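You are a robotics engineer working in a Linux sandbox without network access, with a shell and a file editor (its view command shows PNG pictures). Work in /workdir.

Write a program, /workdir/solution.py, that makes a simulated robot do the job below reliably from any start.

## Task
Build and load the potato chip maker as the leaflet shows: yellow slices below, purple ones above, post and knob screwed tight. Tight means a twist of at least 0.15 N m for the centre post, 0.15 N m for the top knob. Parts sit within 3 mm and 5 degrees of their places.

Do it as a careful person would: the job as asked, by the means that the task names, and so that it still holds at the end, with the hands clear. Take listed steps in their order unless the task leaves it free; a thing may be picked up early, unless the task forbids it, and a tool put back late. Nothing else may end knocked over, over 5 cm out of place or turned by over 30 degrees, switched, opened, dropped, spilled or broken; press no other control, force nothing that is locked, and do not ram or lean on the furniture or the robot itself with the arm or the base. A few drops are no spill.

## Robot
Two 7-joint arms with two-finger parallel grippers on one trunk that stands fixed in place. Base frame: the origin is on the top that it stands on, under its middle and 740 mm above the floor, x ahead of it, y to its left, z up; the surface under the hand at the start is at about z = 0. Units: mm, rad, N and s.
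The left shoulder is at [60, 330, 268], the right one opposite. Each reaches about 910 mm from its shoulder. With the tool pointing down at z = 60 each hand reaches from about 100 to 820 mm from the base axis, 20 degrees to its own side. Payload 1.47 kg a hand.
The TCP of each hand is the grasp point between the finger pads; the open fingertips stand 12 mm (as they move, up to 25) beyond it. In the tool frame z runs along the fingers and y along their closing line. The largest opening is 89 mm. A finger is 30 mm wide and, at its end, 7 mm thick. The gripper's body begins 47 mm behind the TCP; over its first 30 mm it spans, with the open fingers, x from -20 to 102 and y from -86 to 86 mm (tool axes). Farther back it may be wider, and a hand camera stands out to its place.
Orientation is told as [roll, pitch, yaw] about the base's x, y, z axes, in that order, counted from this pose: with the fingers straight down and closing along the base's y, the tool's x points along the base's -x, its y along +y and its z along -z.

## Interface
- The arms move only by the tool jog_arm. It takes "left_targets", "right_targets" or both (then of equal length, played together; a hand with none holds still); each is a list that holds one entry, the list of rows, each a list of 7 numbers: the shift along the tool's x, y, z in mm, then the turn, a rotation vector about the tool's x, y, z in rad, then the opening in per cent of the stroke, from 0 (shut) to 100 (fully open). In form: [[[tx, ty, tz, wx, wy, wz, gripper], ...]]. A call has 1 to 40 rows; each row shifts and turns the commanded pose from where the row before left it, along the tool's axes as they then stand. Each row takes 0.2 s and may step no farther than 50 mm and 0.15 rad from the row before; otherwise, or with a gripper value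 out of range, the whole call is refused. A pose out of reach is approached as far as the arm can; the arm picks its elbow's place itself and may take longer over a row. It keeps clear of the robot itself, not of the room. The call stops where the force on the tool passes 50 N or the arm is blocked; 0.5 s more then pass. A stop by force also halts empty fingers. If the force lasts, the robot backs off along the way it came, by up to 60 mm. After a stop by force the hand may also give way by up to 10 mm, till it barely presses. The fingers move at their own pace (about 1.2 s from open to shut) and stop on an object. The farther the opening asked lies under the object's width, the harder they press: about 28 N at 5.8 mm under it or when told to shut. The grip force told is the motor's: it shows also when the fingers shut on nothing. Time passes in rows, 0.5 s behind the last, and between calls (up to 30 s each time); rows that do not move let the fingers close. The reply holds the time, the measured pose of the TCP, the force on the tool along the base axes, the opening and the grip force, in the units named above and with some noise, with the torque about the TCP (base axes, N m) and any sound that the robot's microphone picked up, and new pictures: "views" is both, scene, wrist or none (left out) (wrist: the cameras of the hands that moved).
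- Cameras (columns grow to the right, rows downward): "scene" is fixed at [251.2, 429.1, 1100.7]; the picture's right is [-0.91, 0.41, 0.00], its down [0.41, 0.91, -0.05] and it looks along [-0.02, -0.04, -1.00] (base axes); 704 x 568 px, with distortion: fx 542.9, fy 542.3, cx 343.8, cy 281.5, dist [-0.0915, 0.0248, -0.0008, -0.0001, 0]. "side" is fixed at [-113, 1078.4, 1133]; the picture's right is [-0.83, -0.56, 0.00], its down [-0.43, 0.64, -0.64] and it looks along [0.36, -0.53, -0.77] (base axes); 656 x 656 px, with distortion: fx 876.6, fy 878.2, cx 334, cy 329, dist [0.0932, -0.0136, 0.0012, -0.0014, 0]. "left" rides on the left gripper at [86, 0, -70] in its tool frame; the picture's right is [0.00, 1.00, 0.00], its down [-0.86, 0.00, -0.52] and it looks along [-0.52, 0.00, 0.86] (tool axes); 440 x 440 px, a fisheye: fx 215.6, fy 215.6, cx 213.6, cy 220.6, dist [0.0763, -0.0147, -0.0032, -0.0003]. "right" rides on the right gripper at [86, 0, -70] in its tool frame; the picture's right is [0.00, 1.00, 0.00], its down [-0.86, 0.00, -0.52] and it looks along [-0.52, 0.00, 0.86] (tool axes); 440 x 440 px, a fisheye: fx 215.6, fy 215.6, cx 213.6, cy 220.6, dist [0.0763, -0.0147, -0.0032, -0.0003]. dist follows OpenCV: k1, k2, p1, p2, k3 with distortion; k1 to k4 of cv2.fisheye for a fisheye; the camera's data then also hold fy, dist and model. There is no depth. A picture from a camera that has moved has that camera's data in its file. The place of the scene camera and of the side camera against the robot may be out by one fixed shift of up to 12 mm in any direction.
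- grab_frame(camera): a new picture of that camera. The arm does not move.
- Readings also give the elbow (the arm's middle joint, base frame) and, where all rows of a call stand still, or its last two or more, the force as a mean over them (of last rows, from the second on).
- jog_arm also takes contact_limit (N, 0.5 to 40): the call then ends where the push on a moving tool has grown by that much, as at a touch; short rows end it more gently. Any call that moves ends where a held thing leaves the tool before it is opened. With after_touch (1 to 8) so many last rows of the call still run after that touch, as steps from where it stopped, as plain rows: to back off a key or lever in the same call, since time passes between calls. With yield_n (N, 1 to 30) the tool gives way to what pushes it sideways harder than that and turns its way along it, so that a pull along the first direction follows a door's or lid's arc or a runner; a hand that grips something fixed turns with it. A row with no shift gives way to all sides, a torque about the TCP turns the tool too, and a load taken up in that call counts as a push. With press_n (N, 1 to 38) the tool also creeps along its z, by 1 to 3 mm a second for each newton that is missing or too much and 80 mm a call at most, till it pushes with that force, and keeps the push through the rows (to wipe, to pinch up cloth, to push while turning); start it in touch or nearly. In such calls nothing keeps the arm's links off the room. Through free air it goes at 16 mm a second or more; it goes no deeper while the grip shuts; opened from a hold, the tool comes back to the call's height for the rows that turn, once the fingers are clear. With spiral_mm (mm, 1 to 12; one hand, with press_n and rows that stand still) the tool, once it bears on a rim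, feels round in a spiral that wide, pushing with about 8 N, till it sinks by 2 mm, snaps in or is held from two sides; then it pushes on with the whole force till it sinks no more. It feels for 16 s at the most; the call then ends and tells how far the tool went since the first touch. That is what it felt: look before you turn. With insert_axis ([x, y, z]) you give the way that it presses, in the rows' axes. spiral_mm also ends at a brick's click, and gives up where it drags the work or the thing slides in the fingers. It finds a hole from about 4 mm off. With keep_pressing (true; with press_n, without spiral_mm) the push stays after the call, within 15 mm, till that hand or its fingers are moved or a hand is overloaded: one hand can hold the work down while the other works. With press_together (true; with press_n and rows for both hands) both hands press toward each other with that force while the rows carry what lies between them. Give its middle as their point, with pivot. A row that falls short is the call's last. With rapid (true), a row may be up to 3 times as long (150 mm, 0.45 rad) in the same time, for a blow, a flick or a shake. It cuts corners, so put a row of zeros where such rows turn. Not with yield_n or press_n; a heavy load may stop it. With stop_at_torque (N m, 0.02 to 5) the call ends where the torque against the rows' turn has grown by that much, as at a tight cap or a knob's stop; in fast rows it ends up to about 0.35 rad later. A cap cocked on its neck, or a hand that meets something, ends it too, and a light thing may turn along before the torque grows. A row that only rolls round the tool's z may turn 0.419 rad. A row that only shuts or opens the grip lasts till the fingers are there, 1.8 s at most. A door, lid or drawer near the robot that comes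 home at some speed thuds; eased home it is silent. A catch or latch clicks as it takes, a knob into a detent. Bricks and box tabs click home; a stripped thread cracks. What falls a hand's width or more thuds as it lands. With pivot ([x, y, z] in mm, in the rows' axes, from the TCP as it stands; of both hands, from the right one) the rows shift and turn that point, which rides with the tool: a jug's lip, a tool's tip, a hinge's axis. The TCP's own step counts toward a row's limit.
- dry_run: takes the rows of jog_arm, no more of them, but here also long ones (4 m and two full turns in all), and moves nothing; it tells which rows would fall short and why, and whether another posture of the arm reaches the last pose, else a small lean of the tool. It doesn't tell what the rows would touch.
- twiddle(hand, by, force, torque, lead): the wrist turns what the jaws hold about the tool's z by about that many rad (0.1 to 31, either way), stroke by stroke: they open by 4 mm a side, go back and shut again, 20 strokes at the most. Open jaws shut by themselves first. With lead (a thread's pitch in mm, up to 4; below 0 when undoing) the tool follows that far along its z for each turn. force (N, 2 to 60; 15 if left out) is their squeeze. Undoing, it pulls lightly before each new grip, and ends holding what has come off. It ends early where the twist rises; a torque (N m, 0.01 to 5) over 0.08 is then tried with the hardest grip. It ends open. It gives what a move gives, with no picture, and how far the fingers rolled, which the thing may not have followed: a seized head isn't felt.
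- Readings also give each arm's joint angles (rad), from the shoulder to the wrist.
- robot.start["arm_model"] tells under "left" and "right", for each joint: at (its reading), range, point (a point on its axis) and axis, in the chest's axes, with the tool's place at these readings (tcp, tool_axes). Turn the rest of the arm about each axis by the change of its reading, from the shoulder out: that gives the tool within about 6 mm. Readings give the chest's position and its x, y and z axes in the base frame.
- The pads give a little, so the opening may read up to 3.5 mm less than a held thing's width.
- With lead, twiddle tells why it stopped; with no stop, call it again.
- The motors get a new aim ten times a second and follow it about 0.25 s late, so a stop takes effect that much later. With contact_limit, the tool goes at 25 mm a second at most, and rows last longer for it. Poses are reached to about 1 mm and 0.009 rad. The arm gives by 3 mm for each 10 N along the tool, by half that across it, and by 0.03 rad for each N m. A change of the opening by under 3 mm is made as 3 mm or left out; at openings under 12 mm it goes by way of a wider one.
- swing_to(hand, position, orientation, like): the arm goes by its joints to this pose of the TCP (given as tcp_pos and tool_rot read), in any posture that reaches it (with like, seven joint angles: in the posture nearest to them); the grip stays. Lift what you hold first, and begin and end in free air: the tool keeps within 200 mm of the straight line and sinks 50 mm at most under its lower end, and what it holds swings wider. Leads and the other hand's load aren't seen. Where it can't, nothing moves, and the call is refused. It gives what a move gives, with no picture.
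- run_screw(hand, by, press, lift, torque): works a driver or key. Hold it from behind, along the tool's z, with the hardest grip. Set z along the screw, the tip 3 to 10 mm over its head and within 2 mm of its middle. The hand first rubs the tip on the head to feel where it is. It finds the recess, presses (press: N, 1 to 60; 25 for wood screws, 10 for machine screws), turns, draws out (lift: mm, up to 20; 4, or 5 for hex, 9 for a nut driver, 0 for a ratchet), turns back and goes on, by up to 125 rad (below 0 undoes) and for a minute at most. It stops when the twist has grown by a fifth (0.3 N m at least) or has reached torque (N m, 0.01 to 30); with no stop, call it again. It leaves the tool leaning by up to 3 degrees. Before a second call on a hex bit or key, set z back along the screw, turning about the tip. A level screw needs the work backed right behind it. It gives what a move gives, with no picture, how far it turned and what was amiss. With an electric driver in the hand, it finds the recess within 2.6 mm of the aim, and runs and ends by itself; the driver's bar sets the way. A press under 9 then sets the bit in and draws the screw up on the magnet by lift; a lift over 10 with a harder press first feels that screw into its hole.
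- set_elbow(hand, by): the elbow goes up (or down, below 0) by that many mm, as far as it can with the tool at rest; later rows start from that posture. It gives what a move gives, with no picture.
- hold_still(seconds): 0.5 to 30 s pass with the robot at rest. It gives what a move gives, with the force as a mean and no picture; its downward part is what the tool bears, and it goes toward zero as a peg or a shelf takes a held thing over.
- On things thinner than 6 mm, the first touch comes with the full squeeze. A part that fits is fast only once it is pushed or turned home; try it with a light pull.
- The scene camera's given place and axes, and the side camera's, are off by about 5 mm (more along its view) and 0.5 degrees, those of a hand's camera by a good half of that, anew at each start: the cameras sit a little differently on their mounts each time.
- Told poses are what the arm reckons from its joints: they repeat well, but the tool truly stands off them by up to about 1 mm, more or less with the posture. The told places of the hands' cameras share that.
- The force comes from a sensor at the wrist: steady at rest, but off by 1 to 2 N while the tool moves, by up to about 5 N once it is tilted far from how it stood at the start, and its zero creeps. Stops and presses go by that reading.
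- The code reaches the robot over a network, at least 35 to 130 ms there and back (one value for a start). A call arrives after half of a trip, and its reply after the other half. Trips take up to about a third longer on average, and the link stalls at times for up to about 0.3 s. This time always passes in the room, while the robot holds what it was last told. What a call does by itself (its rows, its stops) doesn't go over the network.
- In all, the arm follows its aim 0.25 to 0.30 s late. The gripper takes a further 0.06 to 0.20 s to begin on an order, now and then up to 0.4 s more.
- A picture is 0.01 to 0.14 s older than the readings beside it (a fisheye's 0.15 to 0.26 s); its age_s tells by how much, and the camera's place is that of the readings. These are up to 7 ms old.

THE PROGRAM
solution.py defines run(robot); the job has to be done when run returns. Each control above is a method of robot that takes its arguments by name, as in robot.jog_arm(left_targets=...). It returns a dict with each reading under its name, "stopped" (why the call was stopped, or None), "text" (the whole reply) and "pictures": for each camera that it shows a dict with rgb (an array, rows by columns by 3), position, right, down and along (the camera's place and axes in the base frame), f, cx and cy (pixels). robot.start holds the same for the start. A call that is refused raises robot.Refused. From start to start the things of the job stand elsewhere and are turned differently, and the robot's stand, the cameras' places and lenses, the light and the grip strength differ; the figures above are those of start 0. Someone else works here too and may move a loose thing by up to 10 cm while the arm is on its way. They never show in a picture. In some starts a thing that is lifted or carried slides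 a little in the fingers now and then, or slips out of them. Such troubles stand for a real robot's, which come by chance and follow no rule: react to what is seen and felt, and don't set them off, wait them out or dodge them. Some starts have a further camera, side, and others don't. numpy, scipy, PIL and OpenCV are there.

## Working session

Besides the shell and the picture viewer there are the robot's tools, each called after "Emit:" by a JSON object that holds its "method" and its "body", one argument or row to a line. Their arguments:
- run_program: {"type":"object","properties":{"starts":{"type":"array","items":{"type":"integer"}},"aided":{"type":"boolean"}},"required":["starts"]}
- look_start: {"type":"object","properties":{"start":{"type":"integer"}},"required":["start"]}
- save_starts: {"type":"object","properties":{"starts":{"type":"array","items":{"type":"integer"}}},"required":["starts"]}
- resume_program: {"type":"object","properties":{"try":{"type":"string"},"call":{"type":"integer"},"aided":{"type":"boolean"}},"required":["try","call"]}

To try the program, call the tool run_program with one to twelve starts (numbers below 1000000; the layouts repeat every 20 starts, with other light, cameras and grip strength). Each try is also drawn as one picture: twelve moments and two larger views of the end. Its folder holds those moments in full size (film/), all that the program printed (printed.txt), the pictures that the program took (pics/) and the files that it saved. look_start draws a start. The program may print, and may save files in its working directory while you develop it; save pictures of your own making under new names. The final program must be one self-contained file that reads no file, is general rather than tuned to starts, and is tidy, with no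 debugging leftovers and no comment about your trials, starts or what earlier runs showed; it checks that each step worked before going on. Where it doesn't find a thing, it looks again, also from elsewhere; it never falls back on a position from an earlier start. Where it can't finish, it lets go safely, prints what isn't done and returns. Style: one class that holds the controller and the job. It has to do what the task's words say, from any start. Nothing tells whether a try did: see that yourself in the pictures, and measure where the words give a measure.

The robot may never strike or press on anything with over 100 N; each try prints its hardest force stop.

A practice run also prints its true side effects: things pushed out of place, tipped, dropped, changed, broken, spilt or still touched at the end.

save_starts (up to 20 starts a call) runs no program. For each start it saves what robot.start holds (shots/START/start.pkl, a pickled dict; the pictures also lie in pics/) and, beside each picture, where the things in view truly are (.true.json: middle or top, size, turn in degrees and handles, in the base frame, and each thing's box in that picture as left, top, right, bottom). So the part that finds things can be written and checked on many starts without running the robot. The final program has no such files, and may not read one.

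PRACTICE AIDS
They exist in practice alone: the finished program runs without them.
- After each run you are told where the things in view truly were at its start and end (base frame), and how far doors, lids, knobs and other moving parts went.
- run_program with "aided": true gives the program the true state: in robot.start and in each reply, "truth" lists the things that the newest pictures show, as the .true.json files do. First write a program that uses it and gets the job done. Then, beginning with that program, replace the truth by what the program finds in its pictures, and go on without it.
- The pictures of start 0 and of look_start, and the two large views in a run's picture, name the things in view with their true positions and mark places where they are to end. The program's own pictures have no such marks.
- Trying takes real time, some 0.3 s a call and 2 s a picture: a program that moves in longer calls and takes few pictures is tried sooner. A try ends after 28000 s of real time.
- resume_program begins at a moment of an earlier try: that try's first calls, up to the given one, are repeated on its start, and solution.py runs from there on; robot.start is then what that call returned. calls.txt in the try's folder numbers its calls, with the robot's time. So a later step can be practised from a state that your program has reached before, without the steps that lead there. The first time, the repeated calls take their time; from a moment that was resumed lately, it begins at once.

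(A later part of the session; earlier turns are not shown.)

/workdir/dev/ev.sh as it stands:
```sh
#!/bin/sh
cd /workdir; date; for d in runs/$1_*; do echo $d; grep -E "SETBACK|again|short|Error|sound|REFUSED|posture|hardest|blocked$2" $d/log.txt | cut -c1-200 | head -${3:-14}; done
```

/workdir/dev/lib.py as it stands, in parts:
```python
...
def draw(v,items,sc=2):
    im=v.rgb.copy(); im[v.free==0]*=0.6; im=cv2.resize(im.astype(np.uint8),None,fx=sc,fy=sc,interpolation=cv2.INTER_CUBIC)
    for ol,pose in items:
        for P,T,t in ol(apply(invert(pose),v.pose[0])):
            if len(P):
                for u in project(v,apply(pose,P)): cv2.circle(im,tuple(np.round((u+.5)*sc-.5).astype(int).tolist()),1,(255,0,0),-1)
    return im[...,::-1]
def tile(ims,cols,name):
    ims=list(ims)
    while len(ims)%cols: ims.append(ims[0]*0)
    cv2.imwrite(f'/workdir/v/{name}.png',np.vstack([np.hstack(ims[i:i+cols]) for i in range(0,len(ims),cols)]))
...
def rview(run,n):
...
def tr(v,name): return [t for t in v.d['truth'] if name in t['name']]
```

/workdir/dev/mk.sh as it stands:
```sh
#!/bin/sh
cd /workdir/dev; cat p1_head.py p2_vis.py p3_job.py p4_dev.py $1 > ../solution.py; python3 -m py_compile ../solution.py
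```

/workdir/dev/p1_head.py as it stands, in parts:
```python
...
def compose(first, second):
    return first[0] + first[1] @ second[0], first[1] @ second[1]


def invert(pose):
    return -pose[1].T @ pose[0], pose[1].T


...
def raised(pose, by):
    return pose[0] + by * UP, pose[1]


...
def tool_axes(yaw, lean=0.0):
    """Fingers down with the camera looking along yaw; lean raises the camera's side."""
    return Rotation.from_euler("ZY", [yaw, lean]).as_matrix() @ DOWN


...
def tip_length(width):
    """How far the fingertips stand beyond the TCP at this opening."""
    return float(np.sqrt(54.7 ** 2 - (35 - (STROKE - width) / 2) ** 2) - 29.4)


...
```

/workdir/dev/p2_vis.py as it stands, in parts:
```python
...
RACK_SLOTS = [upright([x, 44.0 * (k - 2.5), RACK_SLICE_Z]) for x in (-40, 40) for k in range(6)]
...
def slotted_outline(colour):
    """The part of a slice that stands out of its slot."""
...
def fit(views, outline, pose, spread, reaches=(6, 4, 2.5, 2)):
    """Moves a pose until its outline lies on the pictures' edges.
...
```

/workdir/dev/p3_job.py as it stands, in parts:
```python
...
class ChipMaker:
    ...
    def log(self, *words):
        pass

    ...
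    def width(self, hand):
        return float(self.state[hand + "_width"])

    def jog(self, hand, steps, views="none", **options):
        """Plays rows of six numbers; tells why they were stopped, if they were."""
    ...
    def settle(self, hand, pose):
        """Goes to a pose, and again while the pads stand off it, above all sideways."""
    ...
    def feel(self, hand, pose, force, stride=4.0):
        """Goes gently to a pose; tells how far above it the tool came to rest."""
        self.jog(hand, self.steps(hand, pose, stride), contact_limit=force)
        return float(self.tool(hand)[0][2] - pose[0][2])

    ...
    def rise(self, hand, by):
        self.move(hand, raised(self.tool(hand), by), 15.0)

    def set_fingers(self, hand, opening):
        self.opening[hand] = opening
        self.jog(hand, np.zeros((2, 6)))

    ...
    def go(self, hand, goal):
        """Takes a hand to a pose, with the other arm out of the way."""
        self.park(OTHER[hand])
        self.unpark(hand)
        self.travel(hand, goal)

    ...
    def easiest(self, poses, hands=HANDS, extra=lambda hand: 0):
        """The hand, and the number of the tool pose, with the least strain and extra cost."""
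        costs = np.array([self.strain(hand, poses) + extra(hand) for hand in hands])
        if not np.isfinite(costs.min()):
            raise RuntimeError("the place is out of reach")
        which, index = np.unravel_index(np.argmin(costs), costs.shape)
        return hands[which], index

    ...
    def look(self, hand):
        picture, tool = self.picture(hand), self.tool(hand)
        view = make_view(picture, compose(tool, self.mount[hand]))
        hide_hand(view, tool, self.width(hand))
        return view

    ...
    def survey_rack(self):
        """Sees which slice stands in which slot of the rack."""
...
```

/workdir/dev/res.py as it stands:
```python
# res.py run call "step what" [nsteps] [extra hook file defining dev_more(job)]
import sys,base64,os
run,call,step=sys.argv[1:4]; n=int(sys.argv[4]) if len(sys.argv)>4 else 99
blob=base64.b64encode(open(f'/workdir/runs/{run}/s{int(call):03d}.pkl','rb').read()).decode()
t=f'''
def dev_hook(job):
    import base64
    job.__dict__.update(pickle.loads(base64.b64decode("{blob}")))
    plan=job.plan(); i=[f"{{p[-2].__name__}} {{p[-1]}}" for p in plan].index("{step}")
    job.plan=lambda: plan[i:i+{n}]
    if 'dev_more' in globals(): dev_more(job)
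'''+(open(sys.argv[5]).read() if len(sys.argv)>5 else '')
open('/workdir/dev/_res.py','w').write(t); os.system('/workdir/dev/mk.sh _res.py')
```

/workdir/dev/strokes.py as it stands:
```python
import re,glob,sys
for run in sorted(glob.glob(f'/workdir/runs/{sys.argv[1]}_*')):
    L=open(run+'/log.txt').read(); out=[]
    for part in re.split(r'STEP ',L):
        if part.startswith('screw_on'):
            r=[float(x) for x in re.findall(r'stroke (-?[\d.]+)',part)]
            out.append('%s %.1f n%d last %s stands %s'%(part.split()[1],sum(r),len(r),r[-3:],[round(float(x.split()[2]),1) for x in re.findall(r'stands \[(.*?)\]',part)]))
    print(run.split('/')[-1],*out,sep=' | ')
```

Emit:
{"method": "run_program", "body": {
  "starts": [51,53,54,56,59,60],
  "aided": true
}}

```text
start 51: the program ran to its end; ended at 916 s after 579 calls; force stops 0; side effects: none; picture: runs/019_start51/film.png
truly, at the start (base frame, mm): drip dish middle [340.0, 137.0, 21.0], turned 78.0 degrees; slotted ring middle [234.0, -412.0, 13.0], turned -87.0 degrees; yellow potato slice middle [225.0, 325.0, 28.0], turned -88.0 degrees; yellow potato slice middle [269.0, 326.0, 28.0], turned -88.0 degrees; yellow potato slice middle [313.0, 328.0, 28.0], turned -88.0 degrees; yellow potato slice middle [357.0, 329.0, 28.0], turned -88.0 degrees; yellow potato slice middle [401.0, 331.0, 28.0], turned -88.0 degrees; yellow potato slice middle [445.0, 332.0, 28.0], turned -88.0 degrees; slotted ring middle [380.0, -316.0, 13.0], turned -87.0 degrees; purple potato slice middle [223.0, 405.0, 28.0], turned -88.0 degrees; purple potato slice middle [267.0, 406.0, 28.0], turned -88.0 degrees; purple potato slice middle [311.0, 408.0, 28.0], turned -88.0 degrees;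 purple potato slice middle [355.0, 409.0, 28.0], turned -88.0 degrees; purple potato slice middle [399.0, 411.0, 28.0], turned -88.0 degrees; purple potato slice middle [443.0, 412.0, 28.0], turned -88.0 degrees; centre post middle [401.0, -445.0, 49.0], turned 93.0 degrees
truly, at the end (base frame, mm): drip dish middle [340.0, 138.0, 21.0], turned 78.0 degrees; slotted ring middle [340.0, 138.0, 19.0], turned -4.0 degrees; yellow potato slice middle [389.0, 135.0, 35.0], turned 176.0 degrees; yellow potato slice middle [363.0, 94.0, 35.0], turned -64.0 degrees; yellow potato slice middle [367.0, 179.0, 35.0], turned 56.0 degrees; yellow potato slice middle [313.0, 98.0, 35.0], turned -124.0 degrees; yellow potato slice middle [317.0, 185.0, 35.0], turned -64.0 degrees; yellow potato slice middle [289.0, 142.0, 35.0], turned -4.0 degrees; slotted ring middle [339.0, 138.0, 95.0], turned -63.0 degrees; purple potato slice middle [363.0, 93.0, 111.0], turned 117.0 degrees; purple potato slice middle [390.0, 135.0, 111.0], turned 177.0 degrees; purple potato slice middle [312.0, 96.0, 111.0], turned 57.0 degrees; purple potato slice middle [367.0, 181.0, 111.0], turned -123.0 degrees; purple potato slice middle [290.0, 142.0, 111.0], turned 177.0 degrees; purple potato slice middle [318.0, 182.0, 111.0], turned 116.0 degrees; centre post middle [340.0, 138.0, 72.0], turned 175.0 degrees

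start 53: the program ran to its end; ended at 837 s after 523 calls; force stops 0; side effects: none; picture: runs/019_start53/film.png
truly, at the start (base frame, mm): drip dish middle [332.0, 117.0, 21.0], turned -17.0 degrees; slotted ring middle [226.0, -305.0, 13.0], turned -91.0 degrees; yellow potato slice middle [230.0, 372.0, 28.0], turned -75.0 degrees; yellow potato slice middle [273.0, 384.0, 28.0], turned -75.0 degrees; yellow potato slice middle [315.0, 395.0, 28.0], turned -75.0 degrees; yellow potato slice middle [358.0, 406.0, 28.0], turned -75.0 degrees; yellow potato slice middle [400.0, 418.0, 28.0], turned -75.0 degrees; yellow potato slice middle [443.0, 429.0, 28.0], turned -75.0 degrees; slotted ring middle [378.0, -218.0, 13.0], turned -91.0 degrees; purple potato slice middle [210.0, 450.0, 28.0], turned -75.0 degrees; purple potato slice middle [252.0, 461.0, 28.0], turned -75.0 degrees; purple potato slice middle [295.0, 472.0, 28.0], turned -75.0 degrees; purple potato slice middle [337.0, 484.0, 28.0], turned -75.0 degrees; purple potato slice middle [380.0, 495.0, 28.0], turned -75.0 degrees; purple potato slice middle [422.0, 506.0, 28.0], turned -75.0 degrees; centre post middle [390.0, -348.0, 49.0], turned 89.0 degrees
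truly, at the end (base frame, mm): drip dish middle [332.0, 117.0, 21.0], turned -17.0 degrees; slotted ring middle [333.0, 117.0, 95.0], turned -67.0 degrees; yellow potato slice middle [352.0, 69.0, 35.0], turned 112.0 degrees; yellow potato slice middle [382.0, 110.0, 35.0], turned -8.0 degrees; yellow potato slice middle [303.0, 77.0, 35.0], turned -128.0 degrees; yellow potato slice middle [364.0, 156.0, 35.0], turned 52.0 degrees; yellow potato slice middle [283.0, 124.0, 35.0], turned -8.0 degrees; yellow potato slice middle [315.0, 163.0, 35.0], turned -67.0 degrees; slotted ring middle [333.0, 116.0, 19.0], turned -68.0 degrees; purple potato slice middle [354.0, 69.0, 111.0], turned 113.0 degrees; purple potato slice middle [385.0, 110.0, 111.0], turned 173.0 degrees; purple potato slice middle [303.0, 75.0, 111.0], turned 53.0 degrees; purple potato slice middle [364.0, 158.0, 111.0], turned -127.0 degrees; purple potato slice middle [285.0, 122.0, 111.0], turned 174.0 degrees; purple potato slice middle [313.0, 164.0, 111.0], turned 114.0 degrees; centre post middle [332.0, 117.0, 72.0], turned 141.0 degrees

start 54: the program ran to its end; ended at 888 s after 571 calls; force stops 0; side effects: none; picture: runs/019_start54/film.png
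truly, at the start (base frame, mm): drip dish middle [328.0, 3.0, 21.0], turned -93.0 degrees; slotted ring middle [236.0, -413.0, 13.0], turned -90.0 degrees; yellow potato slice middle [240.0, 294.0, 28.0], turned -85.0 degrees; yellow potato slice middle [284.0, 298.0, 28.0], turned -85.0 degrees; yellow potato slice middle [328.0, 302.0, 28.0], turned -85.0 degrees; yellow potato slice middle [372.0, 306.0, 28.0], turned -85.0 degrees; yellow potato slice middle [416.0, 310.0, 28.0], turned -85.0 degrees; yellow potato slice middle [459.0, 314.0, 28.0], turned -85.0 degrees; slotted ring middle [385.0, -322.0, 13.0], turned -90.0 degrees; purple potato slice middle [233.0, 374.0, 28.0], turned -85.0 degrees; purple potato slice middle [277.0, 378.0, 28.0], turned -85.0 degrees; purple potato slice middle [321.0, 382.0, 28.0], turned -85.0 degrees; purple potato slice middle [365.0, 386.0, 28.0], turned -85.0 degrees; purple potato slice middle [408.0, 390.0, 28.0], turned -85.0 degrees; purple potato slice middle [452.0, 394.0, 28.0], turned -85.0 degrees; centre post middle [401.0, -452.0, 49.0], turned 90.0 degrees
truly, at the end (base frame, mm): drip dish middle [328.0, 2.0, 21.0], turned -92.0 degrees; slotted ring middle [328.0, 2.0, 19.0], turned -20.0 degrees; yellow potato slice middle [375.0, -15.0, 35.0], turned -20.0 degrees; yellow potato slice middle [337.0, -48.0, 35.0], turned -81.0 degrees; yellow potato slice middle [366.0, 33.0, 35.0], turned 39.0 degrees; yellow potato slice middle [290.0, -30.0, 35.0], turned -140.0 degrees; yellow potato slice middle [320.0, 51.0, 35.0], turned -80.0 degrees; yellow potato slice middle [280.0, 19.0, 35.0], turned -20.0 degrees; slotted ring middle [328.0, 2.0, 95.0], turned -21.0 degrees; purple potato slice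 middle [375.0, -17.0, 111.0], turned -21.0 degrees; purple potato slice middle [336.0, -49.0, 111.0], turned 98.0 degrees; purple potato slice middle [368.0, 34.0, 111.0], turned -142.0 degrees; purple potato slice middle [289.0, -30.0, 111.0], turned 38.0 degrees; purple potato slice middle [321.0, 51.0, 111.0], turned 98.0 degrees; purple potato slice middle [282.0, 19.0, 111.0], turned 159.0 degrees; centre post middle [328.0, 2.0, 72.0], turned 172.0 degrees

start 56: the program ran to its end; ended at 1613 s after 962 calls; force stops 3, the hardest at 68 N; side effects: ch slice13 broken; picture: runs/019_start56/film.png
truly, at the start (base frame, mm): drip dish middle [286.0, 307.0, 21.0], turned -11.0 degrees; slotted ring middle [167.0, -130.0, 13.0], turned -88.0 degrees; yellow potato slice middle [179.0, 522.0, 28.0], turned -81.0 degrees; yellow potato slice middle [222.0, 529.0, 28.0], turned -81.0 degrees; yellow potato slice middle [266.0, 536.0, 28.0], turned -81.0 degrees; yellow potato slice middle [309.0, 543.0, 28.0], turned -81.0 degrees; yellow potato slice middle [353.0, 550.0, 28.0], turned -81.0 degrees; yellow potato slice middle [396.0, 557.0, 28.0], turned -81.0 degrees; slotted ring middle [315.0, -36.0, 13.0], turned -88.0 degrees; purple potato slice middle [166.0, 601.0, 28.0], turned -81.0 degrees; purple potato slice middle [210.0, 608.0, 28.0], turned -81.0 degrees; purple potato slice middle [253.0, 615.0, 28.0], turned -81.0 degrees; purple potato slice middle [297.0, 622.0, 28.0], turned -81.0 degrees; purple potato slice middle [340.0, 629.0, 28.0], turned -81.0 degrees; purple potato slice middle [383.0, 636.0, 28.0], turned -81.0 degrees; centre post middle [334.0, -165.0, 49.0], turned 92.0 degrees
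truly, at the end (base frame, mm): drip dish middle [285.0, 308.0, 21.0], turned -10.0 degrees; slotted ring middle [286.0, 307.0, 19.0], turned -95.0 degrees; yellow potato slice middle [333.0, 329.0, 35.0], turned -155.0 degrees; yellow potato slice middle [327.0, 278.0, 35.0], turned 145.0 degrees; yellow potato slice middle [290.0, 358.0, 35.0], turned -95.0 degrees; yellow potato slice middle [282.0, 257.0, 35.0], turned 84.0 degrees; yellow potato slice middle [247.0, 336.0, 35.0], turned 145.0 degrees; yellow potato slice middle [242.0, 287.0, 35.0], turned -155.0 degrees; slotted ring middle [285.0, 307.0, 95.0], turned -28.0 degrees; purple potato slice middle [331.0, 283.0, 111.0], turned 152.0 degrees; purple potato slice middle [329.0, 334.0, 111.0], turned -148.0 degrees; purple potato slice middle [286.0, 257.0, 111.0], turned 92.0 degrees; purple potato slice middle [322.0, 553.0, 37.0], turned -107.0 degrees; purple potato slice middle [283.0, 358.0, 111.0], turned -87.0 degrees; purple potato slice middle [244.0, 281.0, 111.0], turned -148.0 degrees; centre post middle [285.0, 308.0, 72.0], turned 142.0 degrees
Not done: loading the purple slices. Last trouble: the fingers missed the purple slice.

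start 59: the program ran to its end; ended at 971 s after 584 calls; force stops 0; side effects: none; picture: runs/019_start59/film.png
truly, at the start (base frame, mm): drip dish middle [324.0, 249.0, 21.0], turned 168.0 degrees; slotted ring middle [233.0, -208.0, 13.0], turned -94.0 degrees; yellow potato slice middle [232.0, 548.0, 28.0], turned -84.0 degrees; yellow potato slice middle [275.0, 553.0, 28.0], turned -84.0 degrees; yellow potato slice middle [319.0, 557.0, 28.0], turned -84.0 degrees; yellow potato slice middle [363.0, 562.0, 28.0], turned -84.0 degrees; yellow potato slice middle [407.0, 566.0, 28.0], turned -84.0 degrees; yellow potato slice middle [450.0, 571.0, 28.0], turned -84.0 degrees; slotted ring middle [390.0, -129.0, 13.0], turned -94.0 degrees; purple potato slice middle [223.0, 628.0, 28.0], turned -84.0 degrees; purple potato slice middle [267.0, 632.0, 28.0], turned -84.0 degrees; purple potato slice middle [311.0, 637.0, 28.0], turned -84.0 degrees; purple potato slice middle [355.0, 641.0, 28.0], turned -84.0 degrees; purple potato slice middle [399.0, 646.0, 28.0], turned -84.0 degrees; purple potato slice middle [442.0, 650.0, 28.0], turned -84.0 degrees; centre post middle [395.0, -260.0, 49.0], turned 86.0 degrees
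truly, at the end (base frame, mm): drip dish middle [323.0, 248.0, 21.0], turned 169.0 degrees; slotted ring middle [323.0, 248.0, 95.0], turned -46.0 degrees; yellow potato slice middle [359.0, 212.0, 35.0], turned 135.0 degrees; yellow potato slice middle [372.0, 261.0, 35.0], turned -166.0 degrees; yellow potato slice middle [310.0, 200.0, 35.0], turned 74.0 degrees; yellow potato slice middle [337.0, 297.0, 35.0], turned -105.0 degrees; yellow potato slice middle [276.0, 236.0, 35.0], turned -165.0 degrees; yellow potato slice middle [289.0, 283.0, 35.0], turned 134.0 degrees; slotted ring middle [323.0, 248.0, 19.0], turned -46.0 degrees; purple potato slice middle [360.0, 211.0, 111.0], turned 135.0 degrees; purple potato slice middle [373.0, 260.0, 111.0], turned -165.0 degrees; purple potato slice middle [337.0, 297.0, 111.0], turned -106.0 degrees; purple potato slice middle [276.0, 236.0, 111.0], turned -165.0 degrees; purple potato slice middle [290.0, 282.0, 111.0], turned 134.0 degrees; purple potato slice middle [311.0, 201.0, 111.0], turned -106.0 degrees; centre post middle [323.0, 248.0, 72.0], turned 138.0 degrees

start 60: the program ran to its end; ended at 823 s after 506 calls; force stops 0; side effects: none; picture: runs/019_start60/film.png
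truly, at the start (base frame, mm): drip dish middle [322.0, 311.0, 21.0], turned 58.0 degrees; slotted ring middle [239.0, -54.0, 13.0], turned -89.0 degrees; yellow potato slice middle [214.0, 578.0, 28.0], turned -93.0 degrees; yellow potato slice middle [258.0, 576.0, 28.0], turned -93.0 degrees; yellow potato slice middle [302.0, 574.0, 28.0], turned -93.0 degrees; yellow potato slice middle [346.0, 571.0, 28.0], turned -93.0 degrees; yellow potato slice middle [390.0, 569.0, 28.0], turned -93.0 degrees; yellow potato slice middle [434.0, 566.0, 28.0], turned -93.0 degrees; slotted ring middle [389.0, 37.0, 13.0], turned -89.0 degrees; purple potato slice middle [218.0, 658.0, 28.0], turned -93.0 degrees; purple potato slice middle [262.0, 656.0, 28.0], turned -93.0 degrees; purple potato slice middle [306.0, 653.0, 28.0], turned -93.0 degrees; purple potato slice middle [350.0, 651.0, 28.0], turned -93.0 degrees; purple potato slice middle [394.0, 649.0, 28.0], turned -93.0 degrees; purple potato slice middle [438.0, 646.0, 28.0], turned -93.0 degrees; centre post middle [405.0, -93.0, 49.0], turned 91.0 degrees
truly, at the end (base frame, mm): drip dish middle [325.0, 311.0, 21.0], turned 55.0 degrees; slotted ring middle [326.0, 311.0, 19.0], turned -36.0 degrees; yellow potato slice middle [367.0, 281.0, 35.0], turned 143.0 degrees; yellow potato slice middle [372.0, 331.0, 35.0], turned -157.0 degrees; yellow potato slice middle [320.0, 260.0, 35.0], turned 84.0 degrees; yellow potato slice middle [333.0, 362.0, 35.0], turned -96.0 degrees; yellow potato slice middle [281.0, 291.0, 35.0], turned -156.0 degrees; yellow potato slice middle [287.0, 339.0, 35.0], turned 144.0 degrees; slotted ring middle [326.0, 311.0, 95.0], turned -35.0 degrees; purple potato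 slice middle [372.0, 332.0, 111.0], turned -154.0 degrees; purple potato slice middle [369.0, 282.0, 111.0], turned 145.0 degrees; purple potato slice middle [330.0, 361.0, 111.0], turned -95.0 degrees; purple potato slice middle [321.0, 260.0, 111.0], turned 85.0 degrees; purple potato slice middle [285.0, 338.0, 111.0], turned 145.0 degrees; purple potato slice middle [282.0, 289.0, 111.0], turned -155.0 degrees; centre post middle [325.0, 311.0, 72.0], turned 125.0 degrees
```

```bash
cd /workdir/dev && ./ev.sh 019 "|stray|pick|pinch|meet|righting|stock" 70; python3 strokes.py 019
```

```text
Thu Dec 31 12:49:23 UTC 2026
runs/019_start51
[41 68.6] SETBACK the rack was moved
[47 75.8] stock yyyyyy-ppppp
[113 166.4] SETBACK the yellow slice slipped out of the fingers
[121 176.5] stock ---yyypppppp
[171 248.8] SETBACK the yellow slice slipped out of the fingers
[179 260.6] again rack [(array([334.9, 366.6,   3.5]), 0.84, 0.84)]
[179 260.6] stock -----y-ppppp
[457 743.1] again rack [(array([335.3, 367. ,   3.7]), 0.8, 0.96)]
[457 743.1] stock ------pppppp
runs/019_start53
[31 48.6] stock yyyyyypppppp
[399 664.1] stock ------pppppp
runs/019_start54
[43 69.3] SETBACK the rack was moved
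[49 77.1] stock yyyyyypppppp
[132 194.7] SETBACK the yellow slice slipped out of the fingers
[140 205.4] again rack [(array([347.6, 341.7,   3.5]), 0.83, 0.9)]
[140 205.4] stock ----yy-ppppp
[284 434.4] SETBACK the fingers missed the ring
[457 722.0] again rack [(array([347.5, 341.5,   3.6]), 0.82, 0.91)]
[457 722.0] stock ------pppppp
runs/019_start56
[35 56.6] SETBACK the rack was moved
[41 64.9] stock yyyyyypppppp
[432 672.6] again rack []
[432 672.6] SETBACK the rack is not where it was
[438 681.5] SETBACK the rack was moved
[442 687.2] stock ------pppppp
[489 756.2] SETBACK the purple slice slipped out of the fingers
[493 763.1] stock ---------ppp
[499 773.1] stray purple [345.1 513.1   0. ] [(array([329.8, 567.9,  38.4]), 91, 1.0, 0.68)]
[502 780.1] pick left 0 False [-0.17 -0.2   0.92] 0.74 yaw 2.85 slant 0.0
[508 789.0] pick down 0.47 [0.29 0.08 4.53] [-0.4, 0.2, -0.3]
[509 790.2] pinch 40.5 40.1 14.8 [-0.7, 0.1, 1.0]
[510 791.0] SETBACK the purple slice slipped out of the fingers
[517 800.6] stock ---------ppp
[523 810.9] stray purple [330.1 567.7   0. ] []
[529 824.0] stray purple [300. 600.   0.] []
[535 837.0] stray purple [300. 400.   0.] [(array([329.6, 570. ,  38.3]), 86, 1.0, 0.61)]
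[538 843.7] pick left 0 False [-0.06 -0.2   0.53] 0.53 yaw 2.89 slant 0.0
[545 853.3] pick down -1.34 [-0.18  0.16  6.34] [0.2, 0.3, -0.3]
[546 854.5] pinch 40.5 40.5 0.2 [0.1, 0.3, -0.5]
[548 857.0] pinch 39.8 39.5 0.2 [0.3, 0.2, -0.2]
[550 859.5] pinch 39.1 38.8 0.3 [0.2, 0.2, -0.3]
[552 861.9] pinch 38.4 39.1 0.0 [0.1, 0.2, -0.4]
[554 865.3] pinch 37.7 40.1 1.2 [0.2, 0.3, -0.6]
[555 866.7] SETBACK the fingers missed the purple slice
[561 876.2] stock ---------ppp
[620 961.9] stray purple [286.01 306.91   0.  ] []
[626 975.4] stray purple [300. 400.   0.] []
[632 988.0] stray purple [300. 200.   0.] []
[638 1001.3] stray purple [300. 600.   0.] []
[644 1014.1] stray purple [300.   0.   0.] []
[650 1027.0] stray purple [300. 800.   0.] []
[656 1040.4] stray purple [ 300. -200.    0.] []
[665 1056.4] stray purple [ 300. -400.    0.] []
[666 1060.2] SETBACK stopped (right hand): the force on the tool passed its limit at 68 N (the readings are from after the stop); the commanded pose is now the measured one
[673 1073.2] stock ------------
[679 1083.6] stray purple [285.78 306.67   0.  ] []
[685 1096.3] stray purple [300. 400.   0.] []
[691 1109.1] stray purple [300. 200.   0.] []
[697 1122.6] stray purple [300. 600.   0.] []
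[703 1135.5] stray purple [300.   0.   0.] []
[709 1148.6] stray purple [300. 800.   0.] [(array([331.4, 569.8,  38.8]), 92, 1.0, 0.78)]
[712 1153.3] pick left 0 False [-0.76 -3.28  1.  ] 0.69 yaw -0.25 slant 0.0
[717 1161.3] pick down -0.56 [-0.06  0.31  5.56] [-0.5, -0.2, -0.7]
[718 1162.7] pinch 40.5 40.9 0.1 [-0.5, -0.1, -0.7]
[720 1165.2] pinch 39.8 40.1 0.0 [-0.6, -0.2, -0.6]
[722 1167.8] pinch 39.1 38.8 0.1 [-0.5, 0.0, -0.7]
[724 1170.7] pinch 38.4 38.8 0.1 [-0.5, -0.2, -0.6]
[726 1173.1] pinch 37.7 38.0 0.1 [-0.6, -0.1, -0.6]
[727 1174.6] SETBACK the fingers missed the purple slice
[733 1184.9] stock ------------
[739 1195.2] stray purple [331.42 569.8    0.  ] []
[745 1208.5] stray purple [300. 600.   0.] []
[751 1221.6] stray purple [300. 400.   0.] []
[757 1235.0] stray purple [300. 800.   0.] []
[763 1247.9] stray purple [300. 200.   0.] []
[769 1260.8] stray purple [300.   0.   0.] []
[775 1273.6] stray purple [ 300. -200.    0.] []
[784 1289.8] stray purple [ 300. -400.    0.] []
[785 1293.3] SETBACK stopped (right hand): the force on the tool passed its limit at 67 N (the readings are from after the stop); the commanded pose is now the measured one
[792 1306.4] stock ------------
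[798 1316.6] stray purple [331.42 569.8    0.  ] []
[804 1330.0] stray purple [300. 600.   0.] []
[810 1343.1] stray purple [300. 400.   0.] []
[816 1355.9] stray purple [300. 800.   0.] []
[822 1368.9] stray purple [300. 200.   0.] []
[828 1381.8] stray purple [300.   0.   0.] []
[834 1394.6] stray purple [ 300. -200.    0.] []
[843 1410.9] stray purple [ 300. -400.    0.] []
[844 1414.7] SETBACK stopped (right hand): the force on the tool passed its limit at 65 N (the readings are from after the stop); the commanded pose is now the measured one
runs/019_start59
[34 53.3] SETBACK the rack was moved
[40 62.0] stock yyyyyypppppp
[287 464.1] again knob [(array([ 210.5, -132.5,    3. ]), 1.0, 1.0)]
[287 464.1] SETBACK the knob was moved
[412 692.0] stock -------ppppp
[418 702.5] stray purple [322.77 247.74   0.  ] []
[424 715.5] stray purple [300. 200.   0.] []
[430 728.4] stray purple [300. 400.   0.] []
[436 742.0] stray purple [300.   0.   0.] []
[442 754.9] stray purple [300. 600.   0.] [(array([442.6, 650.2,  28.9]), 95, 1.0, 0.8)]
[445 761.4] pick left 0 False [ 0.12 -0.23 -0.03] 0.75 yaw 0.1 slant 0.0
[455 773.9] pick down 0.15 [0.55 0.32 4.85] [-0.3, 0.0, 0.1]
[456 775.8] pinch 40.5 42.0 4.0 [-0.3, 0.0, 0.3]
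[468 796.0] meet -1.53 [-0.78  0.48  1.21] [0.34, -0.529, 0.002, 2.868, 1.782, 1.295, 0.785] [0.091, -0.553, 0.192, 2.882, 1.785, 1.428, -0.759] 
runs/019_start60
[36 55.2] stock yyyyyypppppp
[382 648.2] stock ------pppppp
019_start51 | post 19.0 n8 last [1.98, 1.26, 0.02] stands [35.1, 27.3] | knob 37.9 n14 last [1.97, 1.27, 0.03] stands [108.8, 103.2]
019_start53 | post 19.0 n8 last [1.98, 1.26, 0.02] stands [35.9, 27.8] | knob 37.8 n14 last [1.97, 1.18, 0.03] stands [110.0, 103.4]
019_start54 | post 19.0 n8 last [1.98, 1.23, 0.02] stands [36.9, 29.4] | knob 37.8 n14 last [1.98, 1.17, 0.02] stands [110.4, 104.2]
019_start56 | post 19.0 n8 last [1.98, 1.25, 0.02] stands [37.9, 28.3] | knob 38.1 n14 last [1.97, 1.39, 0.15] stands [110.8, 103.9]
019_start59 | post 19.0 n8 last [1.98, 1.26, 0.02] stands [36.1, 27.8] | knob 0.0 n0 last [] stands [] | knob 37.8 n14 last [1.98, 1.2, 0.02] stands [110.1, 103.5]
019_start60 | post 19.3 n8 last [1.98, 1.39, 0.26] stands [36.1, 28.3] | knob 38.1 n14 last [1.97, 1.49, 0.04] stands [109.7, 103.6]
```

```bash
cd /workdir/dev && grep -E "^\[(48[0-9]|49[0-9]|50[0-9]|51[0-9]|66[0-9]) " ../runs/019_start56/log.txt | cut -c1-260; grep -h tints ../runs/019_*/log.txt | cut -c1-330; grep -hE "(search|confirm) rack" ../runs/019_start5[14]/log.txt | head -30;  python3 - <<'E'
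from lib import *
ns=[int(f[-7:-4]) for f in sorted(glob.glob('/workdir/runs/019_start56/c*.pkl'))]
sel=[n for n in ns if 493<=n<=502]+[665]
print(sel)
tile([draw(rview('019_start56',n),[],1.3) for n in sel],3,'a')
v=rview('019_start56',502); print([t for t in tr(v,'purple')])
E
```

```text
[480 744.4] confirm rack [281.9 579.    0.1] 98.9 0.76 0.84
[480 744.4] slice purple [ 0.5  0.1 -0. ] 1.0 0.94
[485 750.4] grab purple left miss [-0.3 -0.2  0.4] [-0.798, 0.024, -0.091, 2.587, -0.007, 0.531, 0.843]
[486 752.0] width 2.5 24.6 [-0.1, 0.0, -0.2]
[489 756.2]   swing_to {'stopped': 'stopped (left hand): the held thing left the tool; the commanded pose is now the measured one', 'heard': 'thud'}
[489 756.2] SETBACK the purple slice slipped out of the fingers
[489 756.2] STEP load 1
[491 760.2] see ring 1 [285.6 306.4  86.7] 31.8 1.0 0.79
[491 760.2] leans [None, 0.0, None, 0.009, None, None]
[493 763.1] confirm rack [282.7 576.7   0.9] 98.6 0.91 0.69
[493 763.1] tints [[-0.001, 0.001], [0.001, 0.001], [0.0, 0.006], [0.001, 0.001], [-0.0, 0.001], [-0.002, 0.008], [0.0, 0.0], [0.001, -0.0], [0.0, 0.003], [-0.045, 0.084], [-0.087, 0.112], [-0.122, 0.139]]
[493 763.1] stock ---------ppp
[499 773.1] stray purple [345.1 513.1   0. ] [(array([329.8, 567.9,  38.4]), 91, 1.0, 0.68)]
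[502 780.1] pick left 0 False [-0.17 -0.2   0.92] 0.74 yaw 2.85 slant 0.0
[508 789.0] pick down 0.47 [0.29 0.08 4.53] [-0.4, 0.2, -0.3]
[509 790.2] pinch 40.5 40.1 14.8 [-0.7, 0.1, 1.0]
[509 790.2] width 40.1 14.8 [-0.7, 0.1, 1.0]
[510 791.0]   jog_arm {'stopped': 'stopped in row 2 (left hand): the held thing left the tool; the commanded pose is now the measured one'}
[510 791.0] SETBACK the purple slice slipped out of the fingers
[512 794.0] STEP load 1
[515 797.8] see ring 1 [285.5 306.9  86.9] 31.7 1.0 0.77
[515 797.8] leans [None, 0.0, None, 0.022, None, None]
[517 800.6] confirm rack [282.8 576.1   0.9] 98.6 0.94 0.7
[517 800.6] tints [[-0.001, 0.002], [0.001, 0.001], [-0.001, 0.002], [0.001, 0.0], [0.0, 0.001], [-0.001, 0.008], [-0.001, 0.001], [0.003, 0.0], [0.0, 0.002], [-0.036, 0.084], [-0.092, 0.114], [-0.115, 0.138]]
[517 800.6] stock ---------ppp
[665 1056.4] stray purple [ 300. -400.    0.] []
[666 1060.2]   swing_to {'stopped': 'stopped (right hand): the force on the tool passed its limit at 68 N (the readings are from after the stop); the commanded pose is now the measured one'}
[666 1060.2] SETBACK stopped (right hand): the force on the tool passed its limit at 68 N (the readings are from after the stop); the commanded pose is now the measured one
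[666 1060.2] STEP load 1
[47 75.8] tints [[0.116, -0.099], [0.11, -0.097], [0.093, -0.049], [0.102, -0.057], [0.118, -0.088], [0.109, -0.084], None, [-0.064, 0.116], [-0.025, 0.091], [-0.031, 0.075], [-0.079, 0.107], [-0.116, 0.125]]
[121 176.5] tints [[-0.001, 0.002], [-0.0, 0.001], [0.001, 0.007], [0.091, -0.023], [0.114, -0.073], [0.109, -0.081], [-0.127, 0.132], [-0.075, 0.114], [-0.027, 0.085], [-0.037, 0.08], [-0.09, 0.108], [-0.112, 0.125]]
[179 260.6] tints [[-0.002, 0.03], [0.002, 0.001], [0.002, 0.005], [0.002, 0.007], [0.001, 0.002], [0.112, -0.092], None, [-0.006, 0.113], [-0.007, 0.09], [-0.023, 0.082], [-0.078, 0.113], [-0.111, 0.132]]
[457 743.1] tints [[-0.0, 0.003], [0.002, 0.0], [0.001, 0.004], [0.0, 0.005], [0.001, 0.001], [0.001, 0.009], [0.068, 0.131], [-0.003, 0.117], [-0.004, 0.082], [-0.023, 0.094], [-0.079, 0.11], [-0.119, 0.135]]
[31 48.6] tints [[0.132, -0.09], [0.124, -0.056], [0.095, -0.009], [0.108, -0.06], [0.12, -0.085], [0.117, -0.08], [-0.124, 0.085], [-0.037, 0.075], [-0.005, 0.054], [-0.03, 0.066], [-0.105, 0.082], [-0.133, 0.087]]
[399 664.1] tints [[0.001, 0.0], [0.002, 0.001], [-0.0, -0.001], [0.005, 0.003], [0.0, 0.0], [0.005, 0.001], [-0.129, 0.085], [-0.048, 0.074], [-0.012, 0.052], [-0.037, 0.061], [-0.106, 0.083], [-0.131, 0.081]]
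[49 77.1] tints [[0.117, -0.084], [0.119, -0.065], [0.096, -0.025], [0.108, -0.05], [0.124, -0.106], [0.119, -0.097], [-0.057, 0.119], [-0.027, 0.093], [-0.01, 0.083], [-0.028, 0.084], [-0.102, 0.1], [-0.122, 0.119]]
[140 205.4] tints [[0.001, 0.039], [0.001, 0.001], [0.001, 0.005], [0.004, 0.009], [0.118, -0.1], [0.118, -0.104], None, [-0.001, 0.09], [-0.003, 0.079], [-0.022, 0.086], [-0.101, 0.101], [-0.123, 0.119]]
[457 722.0] tints [None, [0.0, 0.0], [0.001, 0.004], [0.001, 0.005], [0.002, 0.003], [0.0, 0.007], [0.063, 0.144], [-0.0, 0.089], [-0.003, 0.079], [-0.02, 0.086], [-0.085, 0.096], [-0.123, 0.123]]
[41 64.9] tints [[0.114, -0.108], [0.11, -0.093], [0.084, -0.037], [0.093, -0.063], [0.111, -0.098], [0.112, -0.082], [-0.128, 0.132], [-0.063, 0.116], [-0.015, 0.075], [-0.031, 0.076], [-0.085, 0.115], [-0.114, 0.137]]
[442 687.2] tints [[-0.0, 0.001], [0.001, -0.0], [0.001, 0.003], [0.0, 0.001], [-0.0, 0.001], [-0.001, 0.009], [-0.129, 0.134], [-0.07, 0.114], [-0.017, 0.075], [-0.048, 0.086], [-0.093, 0.111], [-0.119, 0.137]]
[493 763.1] tints [[-0.001, 0.001], [0.001, 0.001], [0.0, 0.006], [0.001, 0.001], [-0.0, 0.001], [-0.002, 0.008], [0.0, 0.0], [0.001, -0.0], [0.0, 0.003], [-0.045, 0.084], [-0.087, 0.112], [-0.122, 0.139]]
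[517 800.6] tints [[-0.001, 0.002], [0.001, 0.001], [-0.001, 0.002], [0.001, 0.0], [0.0, 0.001], [-0.001, 0.008], [-0.001, 0.001], [0.003, 0.0], [0.0, 0.002], [-0.036, 0.084], [-0.092, 0.114], [-0.115, 0.138]]
[561 876.2] tints [[-0.0, 0.001], [0.001, 0.0], [-0.001, 0.004], [0.0, 0.004], [-0.0, 0.001], [-0.001, 0.009], None, [0.001, 0.0], [0.001, 0.001], [-0.045, 0.085], [-0.095, 0.114], [-0.113, 0.136]]
[673 1073.2] tints [[-0.001, 0.001], [0.001, 0.001], [-0.001, 0.005], [0.001, 0.004], [-0.0, 0.001], [-0.002, 0.008], None, [0.0, 0.0], [0.0, 0.001], [0.002, 0.0], [0.0, -0.0], [-0.002, 0.004]]
[733 1184.9] tints [[-0.0, 0.001], [0.001, 0.001], [-0.0, 0.002], [0.001, 0.001], [0.0, 0.001], [-0.002, 0.007], [-0.0, 0.001], [0.0, 0.0], [-0.0, 0.001], [0.001, -0.0], [0.001, -0.0], [-0.003, 0.005]]
[792 1306.4] tints [[-0.001, 0.001], [0.002, 0.001], [-0.0, 0.004], [0.001, 0.005], [0.0, 0.0], [-0.002, 0.008], None, [0.0, 0.0], [0.0, 0.001], [0.002, -0.0], [0.001, 0.0], [-0.002, 0.005]]
[851 1427.5] tints [[-0.0, 0.001], [0.002, -0.001], [0.001, 0.003], [0.0, 0.003], [-0.0, 0.001], [-0.0, 0.008], [-0.0, 0.001], [0.003, 0.002], [0.001, 0.002], [0.003, 0.0], [0.001, 0.0], [-0.004, 0.006]]
[902 1514.8] tints [[-0.0, 0.001], [0.001, 0.001], [0.071, 0.002], [-0.0, 0.003], [0.001, 0.0], [-0.0, 0.008], [-0.0, 0.001], [-0.0, 0.001], [0.0, 0.001], [0.003, -0.0], [0.002, 0.0], [-0.005, 0.006]]
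[933 1563.3] tints [[-0.0, 0.001], [0.002, 0.001], [0.036, 0.004], [0.001, 0.001], [-0.0, 0.0], [-0.001, 0.007], None, [0.001, 0.0], [-0.0, 0.002], [0.002, -0.0], [0.0, 0.0], [-0.002, 0.004]]
[40 62.0] tints [[0.128, -0.105], [0.124, -0.087], [0.098, -0.039], [0.103, -0.056], [0.126, -0.084], [0.123, -0.082], [-0.135, 0.09], [-0.072, 0.078], [-0.021, 0.067], [-0.041, 0.062], [-0.094, 0.076], [-0.125, 0.086]]
[412 692.0] tints [[-0.0, 0.001], [0.001, 0.001], [0.002, -0.001], [0.0, 0.003], [0.001, 0.001], [0.006, -0.002], None, [-0.059, 0.081], [-0.015, 0.062], [-0.038, 0.064], [-0.095, 0.079], [-0.123, 0.087]]
[36 55.2] tints [[0.121, -0.104], [0.115, -0.096], [0.088, -0.046], [0.096, -0.056], [0.12, -0.093], [0.117, -0.098], [-0.152, 0.104], [-0.103, 0.089], [-0.036, 0.077], [-0.038, 0.076], [-0.087, 0.085], [-0.114, 0.1]]
[382 648.2] tints [[-0.0, 0.002], [-0.001, 0.001], [0.001, 0.007], [0.003, 0.005], [0.001, 0.0], [-0.002, 0.005], [-0.15, 0.103], [-0.103, 0.089], [-0.038, 0.078], [-0.033, 0.073], [-0.094, 0.087], [-0.112, 0.097]]
[6 12.8] search rack [(array([333.5, 378.5,   0.5]), 0.79, 0.76)]
[41 68.6] confirm rack [334.1 367.9   1.3] 91.8 0.81 0.6
[47 75.8] confirm rack [333.3 366.7   0.9] 91.3 0.86 0.57
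[50 80.5] confirm rack [333.5 370.1  -0.8] 92.1 0.68 0.79
[68 107.5] confirm rack [334.3 369.6  -0.2] 92.1 0.75 0.86
[88 133.3] confirm rack [334.4 369.8   0.1] 92.0 0.79 0.88
[107 158.4] confirm rack [334.5 369.8   0.1] 91.9 0.73 0.88
[121 176.5] confirm rack [333.  366.7   0.9] 91.2 0.87 0.54
[124 181.8] confirm rack [334.8 369.9  -0. ] 92.1 0.7 0.84
[146 213.3] confirm rack [334.5 367.7   0.1] 91.8 0.86 0.69
[166 241.5] confirm rack [333.9 367.6  -0.5] 92.0 0.94 0.86
[179 260.6] confirm rack [333.3 366.6   0.9] 91.4 0.86 0.46
[182 266.6] confirm rack [334.1 367.8  -0.7] 92.0 0.94 0.8
[457 743.1] confirm rack [334.  367.    1.3] 92.1 0.8 0.43
[460 748.6] confirm rack [334.2 367.7   0.1] 92.0 0.54 0.72
[482 778.3] confirm rack [334.  367.5   0.1] 91.8 0.66 0.83
[502 804.3] confirm rack [334.1 367.6   0.2] 91.9 0.75 0.86
[521 828.9] confirm rack [334.1 367.5  -0. ] 91.9 0.77 0.88
[541 860.5] confirm rack [333.8 367.2   0.3] 91.9 0.74 0.91
[562 887.6] confirm rack [334.  366.6   0.7] 91.8 0.89 0.87
[6 13.9] search rack [(array([344.8, 352.5,  -0.3]), 0.84, 0.79)]
[43 69.3] confirm rack [346.5 342.5   1.2] 95.2 0.81 0.54
[49 77.1] confirm rack [346.8 341.6   1.2] 94.8 0.84 0.54
[52 81.8] confirm rack [345.4 345.5  -0.4] 95.4 0.67 0.77
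[72 109.6] confirm rack [345.4 345.3  -0.4] 95.3 0.77 0.85
[91 135.5] confirm rack [345.6 345.4  -0. ] 95.3 0.78 0.88
[110 160.4] confirm rack [345.5 345.2  -0.5] 95.2 0.7 0.89
[127 187.6] confirm rack [345.6 344.8  -0.8] 95.2 0.65 0.89
[140 205.4] confirm rack [346.3 341.7   1.1] 94.7 0.85 0.44
[143 210.2] confirm rack [345.6 345.2  -0.6] 95.2 0.66 0.8
[493, 495, 497, 499, 502, 665]
[{'name': 'purple potato slice', 'centre': [166.0, 601.0, 28.0], 'size': [44.0, 3.0, 44.0], 'yaw': -81.0, 'tilt': 5, 'foot_top_z': [4.0, 52.0]}, {'name': 'purple potato slice', 'centre': [210.0, 608.0, 28.0], 'size': [44.0, 3.0, 44.0], 'yaw': -81.0, 'tilt': 5, 'foot_top_z': [4.0, 52.0]}, {'name': 'purple potato slice', 'centre': [253.0, 615.0, 28.0], 'size': [44.0, 3.0, 44.0], 'yaw': -81.0, 'tilt': 5, 'foot_top_z': [4.0, 52.0]}, {'name': 'purple potato slice', 'centre': [329.0, 567.0, 40.0], 'size': [44.0, 3.0, 44.0], 'yaw': -108.0, 'tilt': 8, 'foot_top_z': [15.0, 65.0]}, {'name': 'purple potato slice', 'centre': [283.0, 358.0, 111.0], 'size': [44.0, 3.0, 44.0], 'yaw': -88.0, 'tilt': 8, 'foot_top_z': [86.0, 135.0]}, {'name': 'purple potato slice', 'centre': [244.0, 281.0, 111.0], 'size': [44.0, 3.0, 44.0], 'yaw': -148.0, 'tilt': 8, 'foot_top_z': [86.0, 135.0]}]
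```

View /workdir/v/a.png

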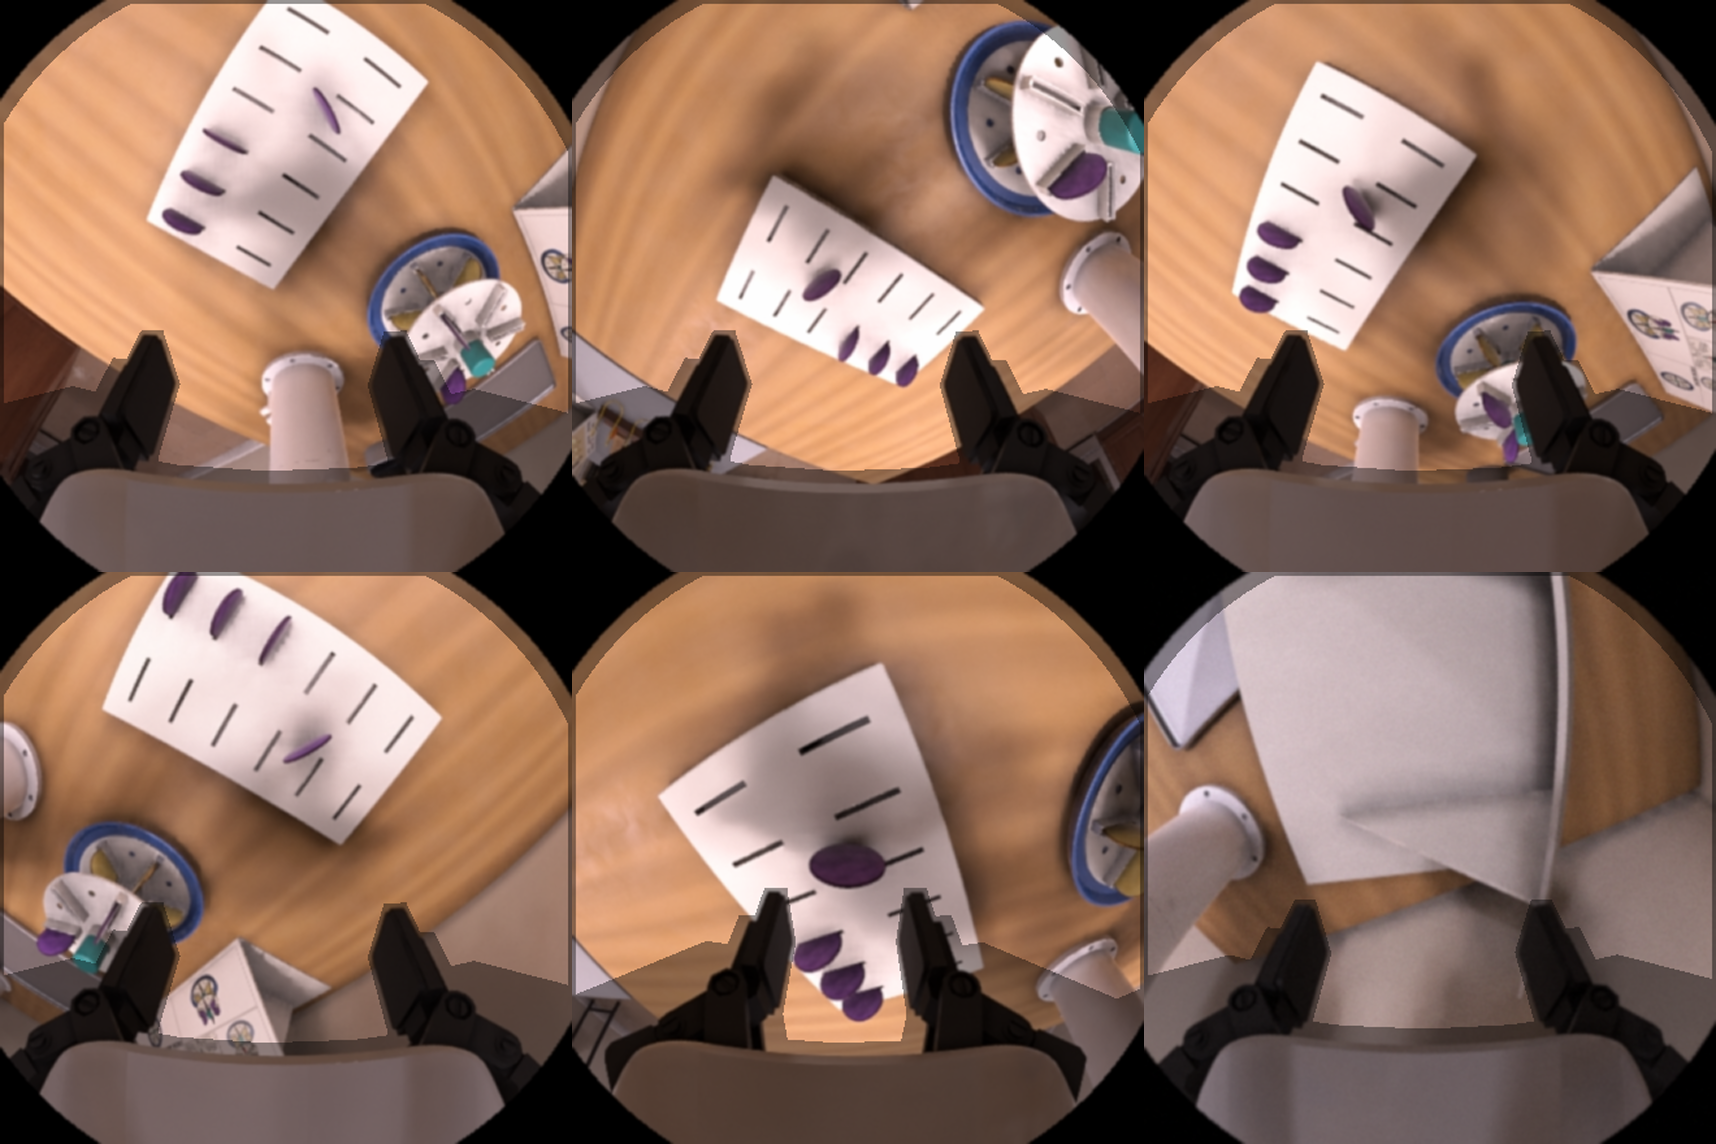

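```bash
cd /workdir/dev && grep -E "^ *(50[7-9]|51[0-1])\b" ../runs/019_start56/calls.txt | cut -c1-300; grep -h -A1 -E "grab (ring|post|knob)" ../runs/019_start5[139]/log.txt | grep width; ls ../runs/019_start53/s0*; grep -n "STEP\|stock" ../runs/019_start53/log.txt | head -8
cat > h_pinch.py <<'E'
def dev_more(job):
    def exp(_):
        self=job; hand='left'
        self.survey_rack()
        cmds=[43,42.5,42,41.5,41,40.5,40,39.5,39,38.5,38,37]
        for k,c in enumerate(cmds):
            pose=compose(self.known['rack'],RACK_SLOTS[k])
            tools=[compose(pose,(np.array([0,0,tip_length(44)-3.]),tool_axes(t))) for t in (np.pi/2,-np.pi/2)]
            i=self.easiest(tools,(hand,))[1]
            self.opening[hand]=52
            self.go(hand,raised(tools[i],45)); v=self.look(hand)
            seen=fit([v],slotted_outline(self.stock.get(k,'purple')),pose,[3,1,.3,0,0,.02],(8,5,3,2))
            tool=compose(seen.pose,compose(invert(pose),tools[i]))
            self.settle(hand,raised(tool,25)); self.feel(hand,tool,3); self.settle(hand,tool)
            self.set_fingers(hand,c); o=[(self.width(hand),self.state[hand+'_gripper_force'])]
            for dz in (0,0,-6,6):
                self.jog(hand,[[0,0,dz,0,0,0]]); o.append((self.width(hand),self.state[hand+'_gripper_force']))
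            self.log('EXP',k,pose[0],c,o,self.state[hand+'_contact_force'])
            self.set_fingers(hand,52); self.rise(hand,45)
    job.plan=lambda:[('x',exp,0)]
E
```

```text
507 785.5 s jog_arm
508 789.0 s jog_arm
509 790.2 s jog_arm
510 791.0 s jog_arm
511 792.5 s jog_arm
[17 31.7] width 30.0 27.8 [0.4, -0.3, 0.4]
[216 318.3] width 26.4 27.6 [-0.2, -0.4, 0.2]
[300 466.5] width 30.0 28.1 [-0.2, 0.0, 0.0]
[330 511.9] width 27.6 27.7 [0.3, 0.6, 0.1]
[12 22.4] width 28.9 24.0 [-0.2, 0.0, 0.5]
[160 241.4] width 26.7 23.5 [-0.3, 0.5, 0.5]
[247 397.5] width 28.9 24.0 [0.0, 0.1, 0.5]
[275 437.6] width 27.3 24.0 [0.0, 0.0, -0.2]
[15 26.0] width 28.8 27.8 [0.5, -0.1, 0.8]
[174 256.6] width 26.8 28.0 [0.0, 0.1, 0.7]
[268 433.0] width 28.8 27.8 [0.1, 0.0, 0.0]
[299 482.0] width 27.6 28.2 [-0.1, -0.3, 0.4]
../runs/019_start53/s000.pkl
../runs/019_start53/s001.pkl
../runs/019_start53/s002.pkl
../runs/019_start53/s025.pkl
../runs/019_start53/s045.pkl
../runs/019_start53/s064.pkl
../runs/019_start53/s082.pkl
1:[0 0] STEP calibrate left
3:[1 0.8] STEP calibrate right
5:[2 1.8] STEP put_ring 0
18:[25 41.3] STEP load 0
24:[31 48.6] stock yyyyyypppppp
63:[143 214.0] STEP screw_on post
89:[230 369.6] STEP load 0
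92:[234 375.3] STEP put_ring 1
```

```bash
cd /workdir/dev && python3 res.py 019_start53 25 "load 0" 1 h_pinch.py
```

```text
(no output)
```

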